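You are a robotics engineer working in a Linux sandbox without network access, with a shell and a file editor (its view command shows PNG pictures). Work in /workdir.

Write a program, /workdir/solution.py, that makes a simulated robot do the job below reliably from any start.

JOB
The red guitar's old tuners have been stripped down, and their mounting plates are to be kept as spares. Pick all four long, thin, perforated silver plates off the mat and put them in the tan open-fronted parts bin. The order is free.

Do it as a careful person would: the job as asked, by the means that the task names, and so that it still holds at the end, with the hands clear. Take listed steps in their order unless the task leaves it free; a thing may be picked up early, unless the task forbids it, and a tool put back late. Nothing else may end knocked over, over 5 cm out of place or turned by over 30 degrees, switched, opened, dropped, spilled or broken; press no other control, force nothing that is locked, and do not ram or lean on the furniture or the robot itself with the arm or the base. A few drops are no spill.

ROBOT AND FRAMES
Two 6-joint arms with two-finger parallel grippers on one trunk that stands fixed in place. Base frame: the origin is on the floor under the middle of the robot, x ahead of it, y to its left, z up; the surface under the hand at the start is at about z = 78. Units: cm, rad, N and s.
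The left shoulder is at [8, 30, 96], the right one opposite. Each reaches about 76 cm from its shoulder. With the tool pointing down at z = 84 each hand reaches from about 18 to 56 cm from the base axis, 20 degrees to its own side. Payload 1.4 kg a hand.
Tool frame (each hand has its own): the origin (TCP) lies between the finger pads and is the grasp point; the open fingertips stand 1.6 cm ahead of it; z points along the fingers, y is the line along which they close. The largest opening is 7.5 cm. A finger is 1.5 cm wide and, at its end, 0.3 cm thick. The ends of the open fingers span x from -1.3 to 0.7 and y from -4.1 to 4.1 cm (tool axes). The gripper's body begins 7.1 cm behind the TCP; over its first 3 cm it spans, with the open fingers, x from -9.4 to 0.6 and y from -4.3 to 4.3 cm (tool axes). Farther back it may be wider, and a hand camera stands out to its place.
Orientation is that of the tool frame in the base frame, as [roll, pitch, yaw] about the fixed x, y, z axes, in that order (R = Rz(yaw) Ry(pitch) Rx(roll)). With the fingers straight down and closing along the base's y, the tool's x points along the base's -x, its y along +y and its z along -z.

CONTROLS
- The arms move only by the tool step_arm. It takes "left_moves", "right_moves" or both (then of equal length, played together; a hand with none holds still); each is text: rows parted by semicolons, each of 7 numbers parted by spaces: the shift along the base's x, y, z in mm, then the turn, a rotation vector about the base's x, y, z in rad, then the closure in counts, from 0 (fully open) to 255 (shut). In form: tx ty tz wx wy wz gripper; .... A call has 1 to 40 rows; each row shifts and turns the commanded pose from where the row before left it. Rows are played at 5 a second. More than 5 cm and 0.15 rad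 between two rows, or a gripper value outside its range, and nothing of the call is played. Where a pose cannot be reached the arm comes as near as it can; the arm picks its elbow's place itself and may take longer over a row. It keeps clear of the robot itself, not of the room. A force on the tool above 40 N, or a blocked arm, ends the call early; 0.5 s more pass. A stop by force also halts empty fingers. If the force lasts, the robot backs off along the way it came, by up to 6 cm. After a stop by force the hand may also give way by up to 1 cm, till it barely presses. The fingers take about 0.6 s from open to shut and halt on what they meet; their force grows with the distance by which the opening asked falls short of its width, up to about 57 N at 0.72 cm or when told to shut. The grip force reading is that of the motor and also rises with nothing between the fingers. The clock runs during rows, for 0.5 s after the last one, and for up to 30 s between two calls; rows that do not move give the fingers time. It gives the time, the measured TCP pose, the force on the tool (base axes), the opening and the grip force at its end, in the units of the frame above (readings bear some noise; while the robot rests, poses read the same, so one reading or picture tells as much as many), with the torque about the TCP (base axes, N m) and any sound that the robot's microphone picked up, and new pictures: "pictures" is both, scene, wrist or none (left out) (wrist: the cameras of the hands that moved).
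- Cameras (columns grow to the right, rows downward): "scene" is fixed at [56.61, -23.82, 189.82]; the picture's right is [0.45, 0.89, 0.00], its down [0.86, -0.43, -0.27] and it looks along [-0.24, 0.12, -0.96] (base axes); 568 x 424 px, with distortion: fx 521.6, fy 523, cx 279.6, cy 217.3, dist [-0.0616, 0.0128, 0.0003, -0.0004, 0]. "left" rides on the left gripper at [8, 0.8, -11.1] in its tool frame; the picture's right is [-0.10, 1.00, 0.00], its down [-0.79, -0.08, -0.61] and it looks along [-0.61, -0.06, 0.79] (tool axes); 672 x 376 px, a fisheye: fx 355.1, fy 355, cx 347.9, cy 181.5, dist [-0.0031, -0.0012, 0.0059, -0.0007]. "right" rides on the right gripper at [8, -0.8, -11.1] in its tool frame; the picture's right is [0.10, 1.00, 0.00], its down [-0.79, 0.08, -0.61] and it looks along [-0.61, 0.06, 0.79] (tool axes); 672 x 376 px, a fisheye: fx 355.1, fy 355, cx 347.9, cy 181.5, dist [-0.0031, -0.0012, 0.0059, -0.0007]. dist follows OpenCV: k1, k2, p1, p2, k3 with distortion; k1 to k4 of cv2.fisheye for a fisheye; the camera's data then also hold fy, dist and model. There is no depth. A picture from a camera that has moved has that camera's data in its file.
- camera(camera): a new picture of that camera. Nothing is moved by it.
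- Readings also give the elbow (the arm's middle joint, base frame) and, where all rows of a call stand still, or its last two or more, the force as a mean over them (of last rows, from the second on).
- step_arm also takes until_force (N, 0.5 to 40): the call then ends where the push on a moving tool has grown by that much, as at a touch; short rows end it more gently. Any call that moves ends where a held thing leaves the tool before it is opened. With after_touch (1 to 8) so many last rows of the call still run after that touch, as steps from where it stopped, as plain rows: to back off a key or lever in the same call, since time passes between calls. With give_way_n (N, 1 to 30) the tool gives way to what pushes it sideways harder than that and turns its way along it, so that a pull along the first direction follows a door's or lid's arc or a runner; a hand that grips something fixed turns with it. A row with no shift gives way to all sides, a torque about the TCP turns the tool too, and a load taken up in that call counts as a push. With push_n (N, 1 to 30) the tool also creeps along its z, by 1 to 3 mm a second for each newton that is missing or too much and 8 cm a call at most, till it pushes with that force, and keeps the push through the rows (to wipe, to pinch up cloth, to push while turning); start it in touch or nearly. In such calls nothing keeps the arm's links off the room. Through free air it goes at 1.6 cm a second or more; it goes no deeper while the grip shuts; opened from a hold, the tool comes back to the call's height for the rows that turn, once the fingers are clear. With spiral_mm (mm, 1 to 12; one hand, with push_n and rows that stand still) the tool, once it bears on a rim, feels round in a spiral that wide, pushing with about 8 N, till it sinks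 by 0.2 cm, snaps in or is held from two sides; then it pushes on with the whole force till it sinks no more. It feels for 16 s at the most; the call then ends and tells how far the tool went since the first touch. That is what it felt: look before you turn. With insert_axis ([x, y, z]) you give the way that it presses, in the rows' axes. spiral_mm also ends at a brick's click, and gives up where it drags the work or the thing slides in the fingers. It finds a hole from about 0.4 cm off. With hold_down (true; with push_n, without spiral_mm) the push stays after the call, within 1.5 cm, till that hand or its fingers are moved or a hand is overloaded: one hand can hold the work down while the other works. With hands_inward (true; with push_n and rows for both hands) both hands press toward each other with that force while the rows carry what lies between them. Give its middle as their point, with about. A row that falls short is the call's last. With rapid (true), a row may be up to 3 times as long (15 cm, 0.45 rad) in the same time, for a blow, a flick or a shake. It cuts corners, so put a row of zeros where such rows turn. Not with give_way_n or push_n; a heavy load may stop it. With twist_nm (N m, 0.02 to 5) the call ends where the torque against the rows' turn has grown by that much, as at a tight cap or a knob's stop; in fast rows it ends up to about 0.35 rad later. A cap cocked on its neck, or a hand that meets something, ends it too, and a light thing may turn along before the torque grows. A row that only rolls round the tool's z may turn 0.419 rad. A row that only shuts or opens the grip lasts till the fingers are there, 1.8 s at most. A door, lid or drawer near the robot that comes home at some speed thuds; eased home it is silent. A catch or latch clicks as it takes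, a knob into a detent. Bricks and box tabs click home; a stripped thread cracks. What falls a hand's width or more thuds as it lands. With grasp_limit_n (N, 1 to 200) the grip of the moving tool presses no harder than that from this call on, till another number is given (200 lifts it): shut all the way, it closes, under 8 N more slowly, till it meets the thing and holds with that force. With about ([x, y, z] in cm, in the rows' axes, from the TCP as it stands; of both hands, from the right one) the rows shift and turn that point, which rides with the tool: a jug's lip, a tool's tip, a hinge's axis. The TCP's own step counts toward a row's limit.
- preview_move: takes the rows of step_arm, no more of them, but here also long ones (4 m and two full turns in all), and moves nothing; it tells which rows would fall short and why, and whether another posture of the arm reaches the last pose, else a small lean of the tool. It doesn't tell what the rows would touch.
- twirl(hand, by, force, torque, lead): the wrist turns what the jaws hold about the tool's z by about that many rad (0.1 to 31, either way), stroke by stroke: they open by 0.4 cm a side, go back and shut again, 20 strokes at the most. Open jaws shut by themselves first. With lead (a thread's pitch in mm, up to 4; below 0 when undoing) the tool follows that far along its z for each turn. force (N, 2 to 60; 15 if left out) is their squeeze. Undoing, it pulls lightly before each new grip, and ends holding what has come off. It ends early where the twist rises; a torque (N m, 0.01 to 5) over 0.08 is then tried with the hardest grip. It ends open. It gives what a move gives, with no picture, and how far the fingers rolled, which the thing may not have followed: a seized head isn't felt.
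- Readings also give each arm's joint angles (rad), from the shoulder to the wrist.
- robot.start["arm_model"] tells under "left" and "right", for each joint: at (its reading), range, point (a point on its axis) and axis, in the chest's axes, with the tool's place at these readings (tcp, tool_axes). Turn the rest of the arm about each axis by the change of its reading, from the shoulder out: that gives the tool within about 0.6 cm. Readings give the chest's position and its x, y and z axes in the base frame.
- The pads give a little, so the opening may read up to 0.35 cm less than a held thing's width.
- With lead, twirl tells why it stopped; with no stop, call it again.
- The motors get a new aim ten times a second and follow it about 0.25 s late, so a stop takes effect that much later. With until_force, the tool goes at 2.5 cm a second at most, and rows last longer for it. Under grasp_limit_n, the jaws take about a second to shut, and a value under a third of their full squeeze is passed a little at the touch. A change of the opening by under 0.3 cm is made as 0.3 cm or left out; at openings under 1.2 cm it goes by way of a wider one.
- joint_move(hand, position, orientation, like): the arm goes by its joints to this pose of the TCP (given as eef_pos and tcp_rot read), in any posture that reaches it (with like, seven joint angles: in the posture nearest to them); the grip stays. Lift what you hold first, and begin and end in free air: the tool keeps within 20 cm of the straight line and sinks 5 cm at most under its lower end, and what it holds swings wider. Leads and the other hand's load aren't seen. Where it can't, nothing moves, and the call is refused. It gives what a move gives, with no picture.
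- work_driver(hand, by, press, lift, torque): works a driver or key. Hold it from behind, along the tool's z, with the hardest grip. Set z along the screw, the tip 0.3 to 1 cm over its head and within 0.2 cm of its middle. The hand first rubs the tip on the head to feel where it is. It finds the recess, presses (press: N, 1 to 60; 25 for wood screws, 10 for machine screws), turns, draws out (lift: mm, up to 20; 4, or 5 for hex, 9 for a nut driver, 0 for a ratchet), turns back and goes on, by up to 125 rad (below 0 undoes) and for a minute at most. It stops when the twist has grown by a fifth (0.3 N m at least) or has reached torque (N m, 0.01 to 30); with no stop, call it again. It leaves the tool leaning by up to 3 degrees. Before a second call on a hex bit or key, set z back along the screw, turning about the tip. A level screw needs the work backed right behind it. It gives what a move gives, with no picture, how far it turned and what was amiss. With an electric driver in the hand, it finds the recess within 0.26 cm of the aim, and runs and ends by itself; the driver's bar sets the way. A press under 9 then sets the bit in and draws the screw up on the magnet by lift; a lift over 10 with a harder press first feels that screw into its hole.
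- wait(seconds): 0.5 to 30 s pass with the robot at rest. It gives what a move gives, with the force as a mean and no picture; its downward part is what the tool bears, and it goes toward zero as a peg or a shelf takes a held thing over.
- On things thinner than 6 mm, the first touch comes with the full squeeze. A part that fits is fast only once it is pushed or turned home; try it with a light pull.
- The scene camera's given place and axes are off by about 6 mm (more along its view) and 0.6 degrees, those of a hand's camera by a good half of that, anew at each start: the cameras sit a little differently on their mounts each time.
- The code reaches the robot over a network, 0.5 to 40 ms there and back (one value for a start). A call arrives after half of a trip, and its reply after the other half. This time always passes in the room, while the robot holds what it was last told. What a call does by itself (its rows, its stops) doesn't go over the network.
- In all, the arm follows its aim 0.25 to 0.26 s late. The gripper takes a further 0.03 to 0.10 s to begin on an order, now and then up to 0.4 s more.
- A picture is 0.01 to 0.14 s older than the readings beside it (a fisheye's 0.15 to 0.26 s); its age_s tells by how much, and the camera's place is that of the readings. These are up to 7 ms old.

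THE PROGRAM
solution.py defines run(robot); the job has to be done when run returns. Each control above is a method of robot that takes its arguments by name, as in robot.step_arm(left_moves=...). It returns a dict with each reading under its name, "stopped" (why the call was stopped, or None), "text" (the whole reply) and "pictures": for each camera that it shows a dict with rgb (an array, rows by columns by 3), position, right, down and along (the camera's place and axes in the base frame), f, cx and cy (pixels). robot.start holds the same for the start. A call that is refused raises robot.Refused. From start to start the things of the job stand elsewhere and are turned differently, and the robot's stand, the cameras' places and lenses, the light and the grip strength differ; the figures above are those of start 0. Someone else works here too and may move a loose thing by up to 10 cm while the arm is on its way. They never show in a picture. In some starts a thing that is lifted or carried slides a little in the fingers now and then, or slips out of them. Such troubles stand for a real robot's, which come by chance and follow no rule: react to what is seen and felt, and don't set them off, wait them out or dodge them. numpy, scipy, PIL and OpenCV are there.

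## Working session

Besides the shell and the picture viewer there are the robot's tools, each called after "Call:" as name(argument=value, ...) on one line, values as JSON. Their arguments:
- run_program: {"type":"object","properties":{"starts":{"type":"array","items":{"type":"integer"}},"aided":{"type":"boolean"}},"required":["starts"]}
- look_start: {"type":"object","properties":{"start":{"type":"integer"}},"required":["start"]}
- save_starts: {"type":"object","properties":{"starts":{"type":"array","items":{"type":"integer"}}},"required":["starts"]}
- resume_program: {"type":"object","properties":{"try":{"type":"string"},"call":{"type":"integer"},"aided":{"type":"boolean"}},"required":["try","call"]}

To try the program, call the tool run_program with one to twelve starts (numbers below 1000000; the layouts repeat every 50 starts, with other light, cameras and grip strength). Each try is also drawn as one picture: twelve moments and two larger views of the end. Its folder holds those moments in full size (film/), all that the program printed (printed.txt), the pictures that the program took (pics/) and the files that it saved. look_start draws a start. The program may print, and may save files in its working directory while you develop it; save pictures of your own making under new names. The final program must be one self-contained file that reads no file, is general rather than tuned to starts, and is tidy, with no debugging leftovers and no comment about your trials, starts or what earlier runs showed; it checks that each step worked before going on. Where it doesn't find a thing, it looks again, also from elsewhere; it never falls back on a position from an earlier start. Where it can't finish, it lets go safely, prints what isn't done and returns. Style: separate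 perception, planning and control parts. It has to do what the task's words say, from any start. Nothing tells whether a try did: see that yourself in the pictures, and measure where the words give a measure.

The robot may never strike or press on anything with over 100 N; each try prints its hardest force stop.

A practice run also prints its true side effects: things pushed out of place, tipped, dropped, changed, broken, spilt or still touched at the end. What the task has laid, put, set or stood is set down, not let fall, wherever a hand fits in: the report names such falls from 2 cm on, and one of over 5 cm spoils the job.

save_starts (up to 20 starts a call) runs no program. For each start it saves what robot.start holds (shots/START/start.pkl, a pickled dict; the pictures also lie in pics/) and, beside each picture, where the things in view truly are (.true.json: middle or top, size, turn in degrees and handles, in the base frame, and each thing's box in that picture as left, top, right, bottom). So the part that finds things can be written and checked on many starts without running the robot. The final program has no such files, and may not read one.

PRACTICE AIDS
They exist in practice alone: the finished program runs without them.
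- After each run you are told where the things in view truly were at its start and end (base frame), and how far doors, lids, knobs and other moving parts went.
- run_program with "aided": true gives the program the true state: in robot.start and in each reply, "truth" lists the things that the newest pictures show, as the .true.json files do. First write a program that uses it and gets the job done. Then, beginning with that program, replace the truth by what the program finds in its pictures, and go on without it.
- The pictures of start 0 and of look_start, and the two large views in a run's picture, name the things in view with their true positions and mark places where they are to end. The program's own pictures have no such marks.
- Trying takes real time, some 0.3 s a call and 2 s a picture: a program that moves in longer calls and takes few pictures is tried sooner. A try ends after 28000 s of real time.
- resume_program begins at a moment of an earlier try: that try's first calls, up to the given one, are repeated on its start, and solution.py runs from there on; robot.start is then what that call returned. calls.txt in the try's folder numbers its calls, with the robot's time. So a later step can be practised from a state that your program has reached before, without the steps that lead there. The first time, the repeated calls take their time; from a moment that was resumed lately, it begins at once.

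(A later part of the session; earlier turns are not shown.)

View /workdir/runs/011_start56/film.png

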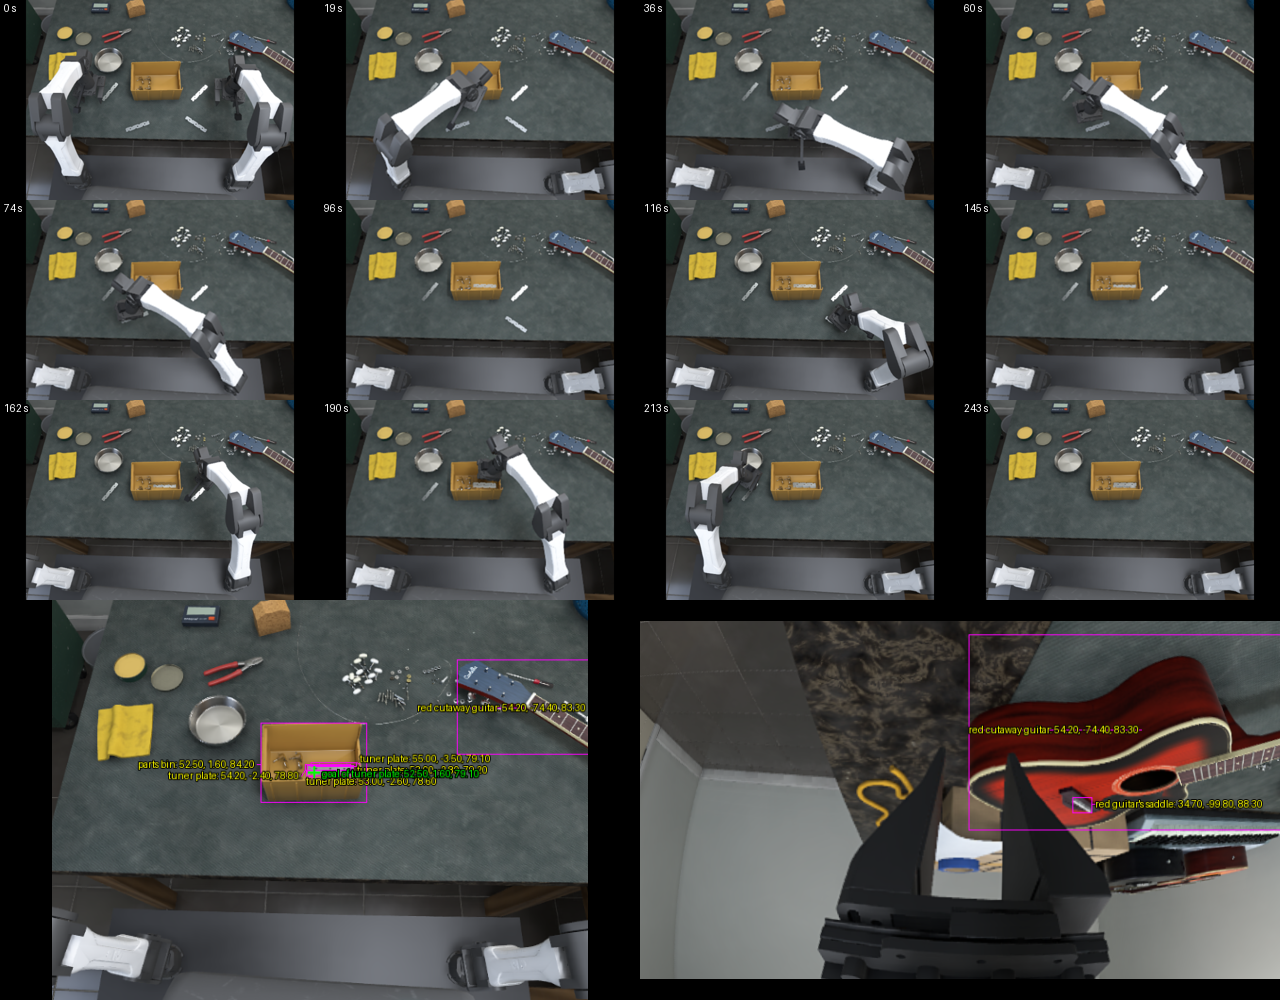

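Call:
run_program(starts=[17,69,68,63,54,52,59,65,53,51], aided=true)

```text
start 17: the program ran to its end; ended at 219 s after 101 calls; force stops 0; side effects: none; picture: runs/012_start17/film.png
truly, at the start (base frame, cm): tuner plate middle [42.8, -17.1, 78.2], turned -125.0 degrees; parts bin middle [43.0, -3.0, 84.2], turned -90.0 degrees; tuner plate middle [30.0, -21.0, 78.2], turned -138.0 degrees; tuner plate middle [48.7, 20.5, 78.2], turned 75.0 degrees; tuner plate middle [35.9, 13.7, 78.2], turned -64.0 degrees; steel parts dish middle [61.0, 27.0, 80.1], turned -90.0 degrees; stock tuner middle [46.8, -7.1, 79.5], turned 154.0 degrees; stock tuner middle [51.0, -7.0, 79.5], turned 172.0 degrees; stock tuner key middle [46.1, -4.8, 79.6], turned to 0.0 degrees (shut 0.0, open 360.0); stock tuner key middle [49.7, -5.1, 79.6], turned to 0.0 degrees (shut 0.0, open 360.0); red guitar low E-string tuning key middle [64.3, -46.4, 85.0], turned to 0.0 degrees (shut 0.0, open 360.0); red guitar A-string tuning key middle [66.5, -43.3, 84.5], turned to 0.0 degrees (shut 0.0, open 360.0); stock tuner middle [46.7, -1.6, 79.5], turned 145.0 degrees; red guitar D-string tuning key middle [68.7, -40.2, 83.9], turned to 0.0 degrees (shut 0.0, open 360.0); stock tuner key middle [46.5, 0.7, 79.6], turned to 0.0 degrees (shut 0.0, open 360.0); stock tuner middle [50.9, -1.6, 79.5], turned 163.0 degrees
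truly, at the end (base frame, cm): tuner plate middle [39.0, -4.0, 79.3], turned 177.0 degrees; parts bin middle [43.0, -3.0, 84.2], turned -90.0 degrees; tuner plate middle [39.5, -4.4, 78.8], turned -180.0 degrees; tuner plate middle [39.5, -3.1, 78.6], turned 0.0 degrees; tuner plate middle [39.5, -2.2, 78.8], turned 3.0 degrees; red cutaway guitar middle [49.2, -74.4, 83.3], turned -128.0 degrees; red guitar's saddle middle [29.7, -99.8, 88.3], turned -128.0 degrees
truly, parts that move: stock tuner key turns from 0 (shut) to 360 (open) degrees: 0 at the start, 0 to 0 on the way, 0 at the end; stock tuner key turns from 0 (shut) to 360 (open) degrees: 0 at the start, 0 to 0 on the way, 0 at the end; red guitar low E-string tuning key turns from 0 (shut) to 360 (open) degrees: 0 at the start, 0 to 0 on the way, 0 at the end; red guitar A-string tuning key turns from 0 (shut) to 360 (open) degrees: 0 at the start, 0 to 0 on the way, 0 at the end; red guitar D-string tuning key turns from 0 (shut) to 360 (open) degrees: 0 at the start, 0 to 0 on the way, 0 at the end; stock tuner key turns from 0 (shut) to 360 (open) degrees: 0 at the start, 0 to 0 on the way, 0 at the end; low E tuner turns from -1 (shut) to 1 (open) degrees: -0 at the start, -0 to -0 on the way, -0 at the end; A string post turns from 0 (shut) to 360 (open) degrees: -0 at the start, -0 to -0 on the way, -0 at the end
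All four plates were laid in the bin, and none is left on the mat.

start 69: the program ran to its end; ended at 313 s after 140 calls; force stops 0; side effects: none; picture: runs/012_start69/film.png
truly, at the start (base frame, cm): tuner plate middle [54.4, -8.6, 78.2], turned 176.0 degrees; parts bin middle [48.0, 2.0, 84.2], turned -90.0 degrees; tuner plate middle [30.7, -9.4, 78.2], turned -173.0 degrees; tuner plate middle [48.8, 14.8, 78.2], turned 165.0 degrees; tuner plate middle [43.5, 29.1, 78.2], turned -158.0 degrees; steel parts dish middle [66.0, 32.0, 80.1], turned -90.0 degrees; stock tuner key middle [51.5, 5.7, 79.6], turned to 0.0 degrees (shut 0.0, open 360.0); stock tuner key middle [55.0, 5.6, 79.6], turned to 0.0 degrees (shut 0.0, open 360.0); stock tuner middle [51.7, 3.4, 79.5], turned 145.0 degrees; stock tuner middle [51.8, -2.1, 79.5], turned 154.0 degrees; red guitar low E-string tuning key middle [69.3, -41.4, 85.0], turned to 0.0 degrees (shut 0.0, open 360.0); stock tuner middle [55.9, 3.4, 79.5], turned 163.0 degrees; stock tuner key middle [51.1, 0.2, 79.6], turned to 0.0 degrees (shut 0.0, open 360.0); red guitar A-string tuning key middle [71.5, -38.3, 84.5], turned to 0.0 degrees (shut 0.0, open 360.0); stock tuner middle [56.0, -2.0, 79.5], turned 172.0 degrees; low E tuner middle [71.6, -42.6, 85.0], turned to -0.0 degrees (shut -1.0, open 1.0)
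truly, at the end (base frame, cm): tuner plate middle [44.2, 1.3, 79.2], turned -179.0 degrees; parts bin middle [48.0, 2.0, 84.2], turned -90.0 degrees; tuner plate middle [43.7, 0.2, 78.6], turned 3.0 degrees; tuner plate middle [43.9, 2.7, 79.0], turned -178.0 degrees; tuner plate middle [44.1, 2.8, 78.6], turned 179.0 degrees; red guitar's saddle middle [34.7, -94.8, 88.3], turned -128.0 degrees; red cutaway guitar middle [54.2, -69.4, 83.3], turned -128.0 degrees
truly, parts that move: stock tuner key turns from 0 (shut) to 360 (open) degrees: 0 at the start, 0 to 0 on the way, 0 at the end; stock tuner key turns from 0 (shut) to 360 (open) degrees: 0 at the start, 0 to 0 on the way, 0 at the end; red guitar low E-string tuning key turns from 0 (shut) to 360 (open) degrees: 0 at the start, 0 to 0 on the way, 0 at the end; stock tuner key turns from 0 (shut) to 360 (open) degrees: 0 at the start, 0 to 0 on the way, 0 at the end; red guitar A-string tuning key turns from 0 (shut) to 360 (open) degrees: 0 at the start, 0 to 0 on the way, 0 at the end; low E tuner turns from -1 (shut) to 1 (open) degrees: -0 at the start, -0 to -0 on the way, -0 at the end; low E string post turns from 0 (shut) to 360 (open) degrees: -0 at the start, -0 to -0 on the way, -0 at the end; stock tuner key turns from 0 (shut) to 360 (open) degrees: 0 at the start, 0 to 0 on the way, 0 at the end
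left hand: the plate isn't where it was
All four plates were laid in the bin, and none is left on the mat.

start 68: the program ran to its end; ended at 322 s after 133 calls; force stops 0; side effects: none; picture: runs/012_start68/film.png
truly, at the start (base frame, cm): tuner plate middle [50.6, -9.9, 78.2], turned -60.0 degrees; parts bin middle [48.0, 7.0, 84.2], turned -90.0 degrees; tuner plate middle [39.4, -4.1, 78.2], turned -6.0 degrees; tuner plate middle [60.1, 22.9, 78.2], turned 139.0 degrees; tuner plate middle [29.3, 25.1, 78.2], turned 74.0 degrees; stock tuner key middle [51.5, 10.7, 79.6], turned to 0.0 degrees (shut 0.0, open 360.0); stock tuner middle [51.7, 8.4, 79.5], turned 145.0 degrees; stock tuner key middle [55.0, 10.6, 79.6], turned to 0.0 degrees (shut 0.0, open 360.0); stock tuner middle [55.9, 8.4, 79.5], turned 163.0 degrees; steel parts dish middle [66.0, 37.0, 80.1], turned -90.0 degrees; stock tuner key middle [51.1, 5.2, 79.6], turned to 0.0 degrees (shut 0.0, open 360.0); red guitar low E-string tuning key middle [69.3, -36.4, 85.0], turned to 0.0 degrees (shut 0.0, open 360.0); stock tuner key middle [54.7, 4.9, 79.6], turned to 0.0 degrees (shut 0.0, open 360.0); stock tuner middle [51.8, 2.9, 79.5], turned 154.0 degrees; red guitar A-string tuning key middle [71.5, -33.3, 84.5], turned to 0.0 degrees (shut 0.0, open 360.0); stock tuner middle [56.0, 3.0, 79.5], turned 172.0 degrees
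truly, at the end (base frame, cm): tuner plate middle [43.7, 7.0, 78.8], turned -178.0 degrees; parts bin middle [48.0, 7.0, 84.2], turned -90.0 degrees; tuner plate middle [43.9, 6.1, 78.9], turned -2.0 degrees; tuner plate middle [44.1, 8.4, 78.6], turned -180.0 degrees; tuner plate middle [43.2, 8.8, 79.1], turned -4.0 degrees; red guitar's saddle middle [34.7, -89.8, 88.3], turned -128.0 degrees; red cutaway guitar middle [54.2, -64.4, 83.3], turned -128.0 degrees
truly, parts that move: stock tuner key turns from 0 (shut) to 360 (open) degrees: 0 at the start, 0 to 0 on the way, 0 at the end; stock tuner key turns from 0 (shut) to 360 (open) degrees: 0 at the start, 0 to 0 on the way, 0 at the end; stock tuner key turns from 0 (shut) to 360 (open) degrees: 0 at the start, 0 to 0 on the way, 0 at the end; red guitar low E-string tuning key turns from 0 (shut) to 360 (open) degrees: 0 at the start, 0 to 0 on the way, 0 at the end; stock tuner key turns from 0 (shut) to 360 (open) degrees: 0 at the start, 0 to 0 on the way, 0 at the end; red guitar A-string tuning key turns from 0 (shut) to 360 (open) degrees: 0 at the start, 0 to 0 on the way, 0 at the end; low E tuner turns from -1 (shut) to 1 (open) degrees: -0 at the start, -0 to -0 on the way, -0 at the end; low E string post turns from 0 (shut) to 360 (open) degrees: -0 at the start, -0 to -0 on the way, -0 at the end
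left hand: the plate isn't where it was
All four plates were laid in the bin, and none is left on the mat.

start 63: the program ran to its end; ended at 316 s after 135 calls; force stops 0; side effects: none; picture: runs/012_start63/film.png
truly, at the start (base frame, cm): tuner plate middle [50.6, -18.8, 78.2], turned -24.0 degrees; parts bin middle [42.9, -2.7, 84.2], turned 94.0 degrees; tuner plate middle [35.9, -20.0, 78.2], turned 133.0 degrees; tuner plate middle [63.7, 7.2, 78.2], turned -146.0 degrees; tuner plate middle [41.1, 14.9, 78.2], turned 77.0 degrees; stock tuner key middle [39.7, -6.6, 79.6], turned to 0.0 degrees (shut 0.0, open 360.0); stock tuner key middle [36.2, -6.7, 79.6], turned to 0.0 degrees (shut 0.0, open 360.0); stock tuner middle [39.3, -4.3, 79.5], turned -31.0 degrees; stock tuner middle [35.1, -4.7, 79.5], turned -13.0 degrees; stock tuner middle [38.9, 1.1, 79.5], turned -22.0 degrees; stock tuner key middle [39.6, -1.1, 79.6], turned to 0.0 degrees (shut 0.0, open 360.0); stock tuner key middle [36.1, -1.1, 79.6], turned to 0.0 degrees (shut 0.0, open 360.0); stock tuner middle [34.7, 0.8, 79.5], turned -4.0 degrees; steel parts dish middle [71.0, 27.0, 80.1], turned -90.0 degrees; polishing cloth middle [69.0, 53.0, 78.7], its own corners [[60.2, 58.3, 78.3], [62.1, 44.8, 78.6], [77.9, 46.7, 78.7], [75.8, 61.5, 78.4]], 95% lying open; red guitar low E-string tuning key middle [74.3, -46.4, 85.0], turned to 0.0 degrees (shut 0.0, open 360.0)
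truly, at the end (base frame, cm): tuner plate middle [47.1, -1.6, 78.6], turned 1.0 degrees; parts bin middle [42.9, -2.7, 84.2], turned 94.0 degrees; tuner plate middle [47.7, -3.6, 78.8], turned -177.0 degrees; tuner plate middle [47.8, -2.0, 79.0], turned -176.0 degrees; tuner plate middle [47.9, -4.5, 78.6], turned -175.0 degrees; red guitar's saddle middle [39.7, -99.8, 88.3], turned -128.0 degrees
truly, parts that move: stock tuner key turns from 0 (shut) to 360 (open) degrees: 0 at the start, 0 to 0 on the way, 0 at the end; stock tuner key turns from 0 (shut) to 360 (open) degrees: 0 at the start, 0 to 0 on the way, 0 at the end; stock tuner key turns from 0 (shut) to 360 (open) degrees: 0 at the start, 0 to 0 on the way, 0 at the end; stock tuner key turns from 0 (shut) to 360 (open) degrees: 0 at the start, 0 to 0 on the way, 0 at the end; red guitar low E-string tuning key turns from 0 (shut) to 360 (open) degrees: 0 at the start, 0 to 0 on the way, 0 at the end; red guitar A-string tuning key turns from 0 (shut) to 360 (open) degrees: 0 at the start, 0 to 0 on the way, 0 at the end; red guitar D-string tuning key turns from 0 (shut) to 360 (open) degrees: 0 at the start, 0 to 0 on the way, 0 at the end; stock tuner post turns from 0 (shut) to 360 (open) degrees: 0 at the start, 0 to 0 on the way, 0 at the end
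left hand: the plate isn't where it was
right hand: the plate has left the fingers
All four plates were laid in the bin, and none is left on the mat.

start 54: the program ran to its end; ended at 276 s after 121 calls; force stops 0; side effects: none; picture: runs/012_start54/film.png
truly, at the start (base frame, cm): tuner plate middle [59.8, -12.5, 78.2], turned -16.0 degrees; parts bin middle [51.5, 5.2, 84.2], turned 97.0 degrees; tuner plate middle [45.7, -9.7, 78.2], turned 3.0 degrees; tuner plate middle [68.1, 22.8, 78.2], turned -143.0 degrees; tuner plate middle [39.6, 32.2, 78.2], turned 12.0 degrees; stock tuner middle [43.1, 8.2, 79.5], turned 0.0 degrees; stock tuner middle [47.3, 8.8, 79.5], turned -18.0 degrees; stock tuner key middle [44.6, 6.4, 79.6], turned to 0.0 degrees (shut 0.0, open 360.0); stock tuner key middle [48.1, 6.6, 79.6], turned to 0.0 degrees (shut 0.0, open 360.0); stock tuner middle [43.8, 2.8, 79.5], turned -9.0 degrees; stock tuner middle [48.0, 3.4, 79.5], turned -28.0 degrees; stock tuner key middle [45.0, 0.8, 79.6], turned to 0.0 degrees (shut 0.0, open 360.0); stock tuner key middle [48.5, 1.1, 79.6], turned to 0.0 degrees (shut 0.0, open 360.0); steel parts dish middle [71.0, 37.0, 80.1], turned -90.0 degrees; red guitar low E-string tuning key middle [74.3, -36.4, 85.0], turned to 0.0 degrees (shut 0.0, open 360.0); red guitar A-string tuning key middle [76.5, -33.3, 84.5], turned to 0.0 degrees (shut 0.0, open 360.0)
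truly, at the end (base frame, cm): tuner plate middle [56.4, 7.4, 78.6], turned 14.0 degrees; parts bin middle [51.5, 5.2, 84.2], turned 97.0 degrees; tuner plate middle [56.6, 4.3, 79.0], turned 5.0 degrees; tuner plate middle [56.0, 6.6, 79.0], turned -176.0 degrees; tuner plate middle [56.6, 4.0, 78.6], turned 4.0 degrees; red guitar's saddle middle [39.7, -89.8, 88.3], turned -128.0 degrees; red cutaway guitar middle [59.2, -64.4, 83.3], turned -128.0 degrees
truly, parts that move: stock tuner key turns from 0 (shut) to 360 (open) degrees: 0 at the start, 0 to 0 on the way, 0 at the end; stock tuner key turns from 0 (shut) to 360 (open) degrees: 0 at the start, 0 to 0 on the way, 0 at the end; stock tuner key turns from 0 (shut) to 360 (open) degrees: 0 at the start, 0 to 0 on the way, 0 at the end; stock tuner key turns from 0 (shut) to 360 (open) degrees: 0 at the start, 0 to 0 on the way, 0 at the end; red guitar low E-string tuning key turns from 0 (shut) to 360 (open) degrees: 0 at the start, 0 to 0 on the way, 0 at the end; red guitar A-string tuning key turns from 0 (shut) to 360 (open) degrees: 0 at the start, 0 to 0 on the way, 0 at the end; low E tuner turns from -1 (shut) to 1 (open) degrees: -0 at the start, -0 to -0 on the way, -0 at the end; low E string post turns from 0 (shut) to 360 (open) degrees: -0 at the start, -0 to -0 on the way, -0 at the end
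All four plates were laid in the bin, and none is left on the mat.

start 52: the program ran to its end; ended at 255 s after 113 calls; force stops 0; side effects: none; picture: runs/012_start52/film.png
truly, at the start (base frame, cm): tuner plate middle [62.0, -19.1, 78.2], turned 176.0 degrees; parts bin middle [49.9, -0.5, 84.2], turned -97.0 degrees; tuner plate middle [35.4, -16.0, 78.2], turned -22.0 degrees; tuner plate middle [56.1, 16.7, 78.2], turned -85.0 degrees; tuner plate middle [45.6, 30.1, 78.2], turned -106.0 degrees; stock tuner middle [53.2, -5.0, 79.5], turned 148.0 degrees; stock tuner middle [57.3, -5.4, 79.5], turned 166.0 degrees; stock tuner key middle [52.8, -2.7, 79.6], turned to 0.0 degrees (shut 0.0, open 360.0); stock tuner key middle [53.8, 2.7, 79.6], turned to 0.0 degrees (shut 0.0, open 360.0); steel parts dish middle [71.0, 32.0, 80.1], turned -90.0 degrees; stock tuner key middle [56.3, -3.3, 79.6], turned to 0.0 degrees (shut 0.0, open 360.0); stock tuner middle [53.8, 0.4, 79.5], turned 139.0 degrees; stock tuner key middle [57.3, 2.2, 79.6], turned to 0.0 degrees (shut 0.0, open 360.0); stock tuner middle [58.0, 0.0, 79.5], turned 157.0 degrees; red guitar low E-string tuning key middle [74.3, -41.4, 85.0], turned to 0.0 degrees (shut 0.0, open 360.0); red guitar A-string tuning key middle [76.5, -38.3, 84.5], turned to 0.0 degrees (shut 0.0, open 360.0)
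truly, at the end (base frame, cm): tuner plate middle [45.7, -1.1, 78.8], turned 172.0 degrees; parts bin middle [49.9, -0.5, 84.2], turned -97.0 degrees; tuner plate middle [46.0, 1.8, 79.0], turned -11.0 degrees; tuner plate middle [45.3, -1.5, 78.6], turned -8.0 degrees; tuner plate middle [46.2, 1.6, 78.6], turned 170.0 degrees; red guitar's saddle middle [39.7, -94.8, 88.3], turned -128.0 degrees; red cutaway guitar middle [59.2, -69.4, 83.3], turned -128.0 degrees
truly, parts that move: stock tuner key turns from 0 (shut) to 360 (open) degrees: 0 at the start, 0 to 0 on the way, 0 at the end; stock tuner key turns from 0 (shut) to 360 (open) degrees: 0 at the start, 0 to 0 on the way, 0 at the end; stock tuner key turns from 0 (shut) to 360 (open) degrees: 0 at the start, 0 to 0 on the way, 0 at the end; stock tuner key turns from 0 (shut) to 360 (open) degrees: 0 at the start, 0 to 0 on the way, 0 at the end; red guitar low E-string tuning key turns from 0 (shut) to 360 (open) degrees: 0 at the start, 0 to 0 on the way, 0 at the end; red guitar A-string tuning key turns from 0 (shut) to 360 (open) degrees: 0 at the start, 0 to 0 on the way, 0 at the end; low E tuner turns from -1 (shut) to 1 (open) degrees: -0 at the start, -0 to -0 on the way, -0 at the end; low E string post turns from 0 (shut) to 360 (open) degrees: -0 at the start, -0 to -0 on the way, -0 at the end
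left hand: the plate isn't where it was
All four plates were laid in the bin, and none is left on the mat.

start 59: the program ran to its end; ended at 271 s after 119 calls; force stops 0; side effects: none; picture: runs/012_start59/film.png
truly, at the start (base frame, cm): tuner plate middle [52.4, -7.1, 78.2], turned 166.0 degrees; parts bin middle [51.8, 9.3, 84.2], turned 103.0 degrees; tuner plate middle [30.1, -8.6, 78.2], turned 4.0 degrees; tuner plate middle [54.7, 38.3, 78.2], turned 78.0 degrees; tuner plate middle [45.9, 25.5, 78.2], turned 173.0 degrees; stock tuner middle [43.2, 11.5, 79.5], turned 5.0 degrees; stock tuner middle [47.2, 12.4, 79.5], turned -13.0 degrees; stock tuner key middle [44.8, 9.8, 79.6], turned to 0.0 degrees (shut 0.0, open 360.0); stock tuner key middle [48.3, 10.4, 79.6], turned to 0.0 degrees (shut 0.0, open 360.0); stock tuner middle [44.4, 6.1, 79.5], turned -4.0 degrees; stock tuner middle [48.5, 7.1, 79.5], turned -22.0 degrees; stock tuner key middle [45.8, 4.3, 79.6], turned to 0.0 degrees (shut 0.0, open 360.0); stock tuner key middle [49.2, 4.9, 79.6], turned to 0.0 degrees (shut 0.0, open 360.0); steel parts dish middle [66.0, 37.0, 80.1], turned -90.0 degrees; red guitar low E-string tuning key middle [69.3, -36.4, 85.0], turned to 0.0 degrees (shut 0.0, open 360.0); red guitar A-string tuning key middle [71.5, -33.3, 84.5], turned to 0.0 degrees (shut 0.0, open 360.0)
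truly, at the end (base frame, cm): tuner plate middle [57.0, 9.4, 79.4], turned -172.0 degrees; parts bin middle [51.8, 9.3, 84.2], turned 103.0 degrees; tuner plate middle [56.1, 9.3, 79.0], turned 13.0 degrees; tuner plate middle [56.6, 10.6, 79.4], turned 8.0 degrees; tuner plate middle [56.2, 9.5, 78.6], turned -166.0 degrees; red guitar's saddle middle [34.7, -89.8, 88.3], turned -128.0 degrees; red cutaway guitar middle [54.2, -64.4, 83.3], turned -128.0 degrees
truly, parts that move: stock tuner key turns from 0 (shut) to 360 (open) degrees: 0 at the start, 0 to 0 on the way, 0 at the end; stock tuner key turns from 0 (shut) to 360 (open) degrees: 0 at the start, 0 to 0 on the way, 0 at the end; stock tuner key turns from 0 (shut) to 360 (open) degrees: 0 at the start, 0 to 0 on the way, 0 at the end; stock tuner key turns from 0 (shut) to 360 (open) degrees: 0 at the start, 0 to 0 on the way, 0 at the end; red guitar low E-string tuning key turns from 0 (shut) to 360 (open) degrees: 0 at the start, 0 to 0 on the way, 0 at the end; red guitar A-string tuning key turns from 0 (shut) to 360 (open) degrees: 0 at the start, 0 to 0 on the way, 0 at the end; low E tuner turns from -1 (shut) to 1 (open) degrees: -0 at the start, -0 to -0 on the way, -0 at the end; low E string post turns from 0 (shut) to 360 (open) degrees: -0 at the start, -0 to -0 on the way, -0 at the end
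All four plates were laid in the bin, and none is left on the mat.

start 65: the program ran to its end; ended at 304 s after 123 calls; force stops 0; side effects: none; picture: runs/012_start65/film.png
truly, at the start (base frame, cm): tuner plate middle [64.6, -14.9, 78.2], turned 17.0 degrees; parts bin middle [54.8, 4.5, 84.2], turned 66.0 degrees; tuner plate middle [45.5, -12.8, 78.2], turned -12.0 degrees; tuner plate middle [54.7, 24.3, 78.2], turned 179.0 degrees; tuner plate middle [56.1, 28.1, 78.2], turned 0.0 degrees; stock tuner middle [49.2, 11.4, 79.5], turned -32.0 degrees; stock tuner key middle [49.5, 9.1, 79.6], turned to 0.0 degrees (shut 0.0, open 360.0); stock tuner middle [53.0, 9.8, 79.5], turned -50.0 degrees; stock tuner middle [47.0, 6.4, 79.5], turned -41.0 degrees; stock tuner key middle [52.7, 7.5, 79.6], turned to 0.0 degrees (shut 0.0, open 360.0); stock tuner key middle [47.0, 4.1, 79.6], turned to 0.0 degrees (shut 0.0, open 360.0); stock tuner middle [50.8, 4.8, 79.5], turned -59.0 degrees; stock tuner key middle [50.1, 2.6, 79.6], turned to 0.0 degrees (shut 0.0, open 360.0); steel parts dish middle [71.0, 32.0, 80.1], turned -90.0 degrees; red guitar low E-string tuning key middle [74.3, -41.4, 85.0], turned to 0.0 degrees (shut 0.0, open 360.0); red guitar A-string tuning key middle [76.5, -38.3, 84.5], turned to 0.0 degrees (shut 0.0, open 360.0)
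truly, at the end (base frame, cm): tuner plate middle [59.3, 4.3, 79.2], turned -13.0 degrees; parts bin middle [54.8, 4.5, 84.2], turned 66.0 degrees; tuner plate middle [59.8, 4.4, 78.8], turned 143.0 degrees; tuner plate middle [59.3, 2.9, 78.8], turned 142.0 degrees; tuner plate middle [58.7, 1.3, 78.6], turned -26.0 degrees; red guitar's saddle middle [39.7, -94.8, 88.3], turned -128.0 degrees; red cutaway guitar middle [59.2, -69.4, 83.3], turned -128.0 degrees
truly, parts that move: stock tuner key turns from 0 (shut) to 360 (open) degrees: 0 at the start, 0 to 0 on the way, 0 at the end; stock tuner key turns from 0 (shut) to 360 (open) degrees: 0 at the start, 0 to 0 on the way, 0 at the end; stock tuner key turns from 0 (shut) to 360 (open) degrees: 0 at the start, 0 to 0 on the way, 0 at the end; stock tuner key turns from 0 (shut) to 360 (open) degrees: 0 at the start, 0 to 0 on the way, 0 at the end; red guitar low E-string tuning key turns from 0 (shut) to 360 (open) degrees: 0 at the start, 0 to 0 on the way, 0 at the end; red guitar A-string tuning key turns from 0 (shut) to 360 (open) degrees: 0 at the start, 0 to 0 on the way, 0 at the end; low E tuner turns from -1 (shut) to 1 (open) degrees: -0 at the start, -0 to -0 on the way, -0 at the end; low E string post turns from 0 (shut) to 360 (open) degrees: -0 at the start, -0 to -0 on the way, -0 at the end
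left hand: the fingertips don't come to their place
All four plates were laid in the bin, and none is left on the mat.

start 53: the program ran to its end; ended at 278 s after 118 calls; force stops 0; side effects: none; picture: runs/012_start53/film.png
truly, at the start (base frame, cm): tuner plate middle [61.2, -11.8, 78.2], turned -13.0 degrees; parts bin middle [45.8, 4.1, 84.2], turned -96.0 degrees; tuner plate middle [46.0, -7.6, 78.2], turned 177.0 degrees; tuner plate middle [50.1, 28.5, 78.2], turned -146.0 degrees; tuner plate middle [38.1, 22.6, 78.2], turned 113.0 degrees; stock tuner key middle [49.6, 7.4, 79.6], turned to 0.0 degrees (shut 0.0, open 360.0); stock tuner middle [49.6, 5.1, 79.5], turned 139.0 degrees; stock tuner key middle [53.1, 6.9, 79.6], turned to 0.0 degrees (shut 0.0, open 360.0); steel parts dish middle [66.0, 37.0, 80.1], turned -90.0 degrees; stock tuner middle [53.9, 4.7, 79.5], turned 157.0 degrees; red guitar low E-string tuning key middle [69.3, -36.4, 85.0], turned to 0.0 degrees (shut 0.0, open 360.0); stock tuner key middle [48.7, 1.9, 79.6], turned to 0.0 degrees (shut 0.0, open 360.0); stock tuner middle [49.1, -0.3, 79.5], turned 148.0 degrees; red guitar A-string tuning key middle [71.5, -33.3, 84.5], turned to 0.0 degrees (shut 0.0, open 360.0); stock tuner key middle [52.2, 1.3, 79.6], turned to 0.0 degrees (shut 0.0, open 360.0); low E tuner middle [71.6, -37.6, 85.0], turned to -0.0 degrees (shut -1.0, open 1.0)
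truly, at the end (base frame, cm): tuner plate middle [41.7, 3.9, 79.1], turned -8.0 degrees; parts bin middle [45.8, 4.1, 84.2], turned -96.0 degrees; tuner plate middle [42.2, 5.7, 78.9], turned 175.0 degrees; tuner plate middle [41.6, 5.4, 78.6], turned 173.0 degrees; tuner plate middle [41.8, 3.6, 78.7], turned 173.0 degrees; red guitar's saddle middle [34.7, -89.8, 88.3], turned -128.0 degrees; red cutaway guitar middle [54.2, -64.4, 83.3], turned -128.0 degrees
truly, parts that move: stock tuner key turns from 0 (shut) to 360 (open) degrees: 0 at the start, 0 to 0 on the way, 0 at the end; stock tuner key turns from 0 (shut) to 360 (open) degrees: 0 at the start, 0 to 0 on the way, 0 at the end; red guitar low E-string tuning key turns from 0 (shut) to 360 (open) degrees: 0 at the start, 0 to 0 on the way, 0 at the end; stock tuner key turns from 0 (shut) to 360 (open) degrees: 0 at the start, 0 to 0 on the way, 0 at the end; red guitar A-string tuning key turns from 0 (shut) to 360 (open) degrees: 0 at the start, 0 to 0 on the way, 0 at the end; stock tuner key turns from 0 (shut) to 360 (open) degrees: 0 at the start, 0 to 0 on the way, 0 at the end; low E tuner turns from -1 (shut) to 1 (open) degrees: -0 at the start, -0 to -0 on the way, -0 at the end; low E string post turns from 0 (shut) to 360 (open) degrees: -0 at the start, -0 to -0 on the way, -0 at the end
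left hand: the plate isn't where it was
All four plates were laid in the bin, and none is left on the mat.

start 51: the program ran to its end; ended at 251 s after 114 calls; force stops 0; side effects: none; picture: runs/012_start51/film.png
truly, at the start (base frame, cm): tuner plate middle [48.3, -24.9, 78.2], turned 18.0 degrees; parts bin middle [44.5, -9.0, 84.2], turned 76.0 degrees; tuner plate middle [27.4, -20.9, 78.2], turned -90.0 degrees; tuner plate middle [62.7, 6.1, 78.2], turned 169.0 degrees; tuner plate middle [38.2, 9.6, 78.2], turned 128.0 degrees; stock tuner key middle [40.2, -11.7, 79.6], turned to 0.0 degrees (shut 0.0, open 360.0); stock tuner key middle [36.8, -10.7, 79.6], turned to 0.0 degrees (shut 0.0, open 360.0); stock tuner middle [40.6, -9.4, 79.5], turned -49.0 degrees; stock tuner middle [36.4, -8.4, 79.5], turned -31.0 degrees; stock tuner key middle [41.9, -6.4, 79.6], turned to 0.0 degrees (shut 0.0, open 360.0); stock tuner key middle [38.5, -5.3, 79.6], turned to 0.0 degrees (shut 0.0, open 360.0); stock tuner middle [41.9, -4.1, 79.5], turned -40.0 degrees; stock tuner middle [37.8, -3.1, 79.5], turned -22.0 degrees; steel parts dish middle [66.0, 22.0, 80.1], turned -90.0 degrees; polishing cloth middle [64.0, 48.0, 78.7], its own corners [[55.2, 53.3, 78.3], [57.1, 39.8, 78.6], [72.9, 41.7, 78.7], [70.8, 56.5, 78.4]], 95% lying open; loose string post middle [73.9, -27.4, 78.3], turned -151.0 degrees
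truly, at the end (base frame, cm): tuner plate middle [48.7, -9.7, 79.3], turned -14.0 degrees; parts bin middle [44.5, -9.0, 84.2], turned 76.0 degrees; tuner plate middle [48.2, -11.4, 78.6], turned -14.0 degrees; tuner plate middle [48.9, -11.2, 79.0], turned 156.0 degrees; tuner plate middle [48.6, -8.9, 78.6], turned 164.0 degrees; red cutaway guitar middle [54.2, -79.4, 83.3], turned -128.0 degrees
truly, parts that move: stock tuner key turns from 0 (shut) to 360 (open) degrees: 0 at the start, 0 to 0 on the way, 0 at the end; stock tuner key turns from 0 (shut) to 360 (open) degrees: 0 at the start, 0 to 0 on the way, 0 at the end; stock tuner key turns from 0 (shut) to 360 (open) degrees: 0 at the start, 0 to 0 on the way, 0 at the end; stock tuner key turns from 0 (shut) to 360 (open) degrees: 0 at the start, 0 to 0 on the way, 0 at the end; red guitar low E-string tuning key turns from 0 (shut) to 360 (open) degrees: 0 at the start, 0 to 0 on the way, 0 at the end; red guitar A-string tuning key turns from 0 (shut) to 360 (open) degrees: 0 at the start, 0 to 0 on the way, 0 at the end; stock tuner post turns from 0 (shut) to 360 (open) degrees: 0 at the start, 0 to 0 on the way, 0 at the end; stock tuner post turns from 0 (shut) to 360 (open) degrees: 0 at the start, 0 to 0 on the way, 0 at the end
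right hand: the plate isn't where it was
All four plates were laid in the bin, and none is left on the mat.
```

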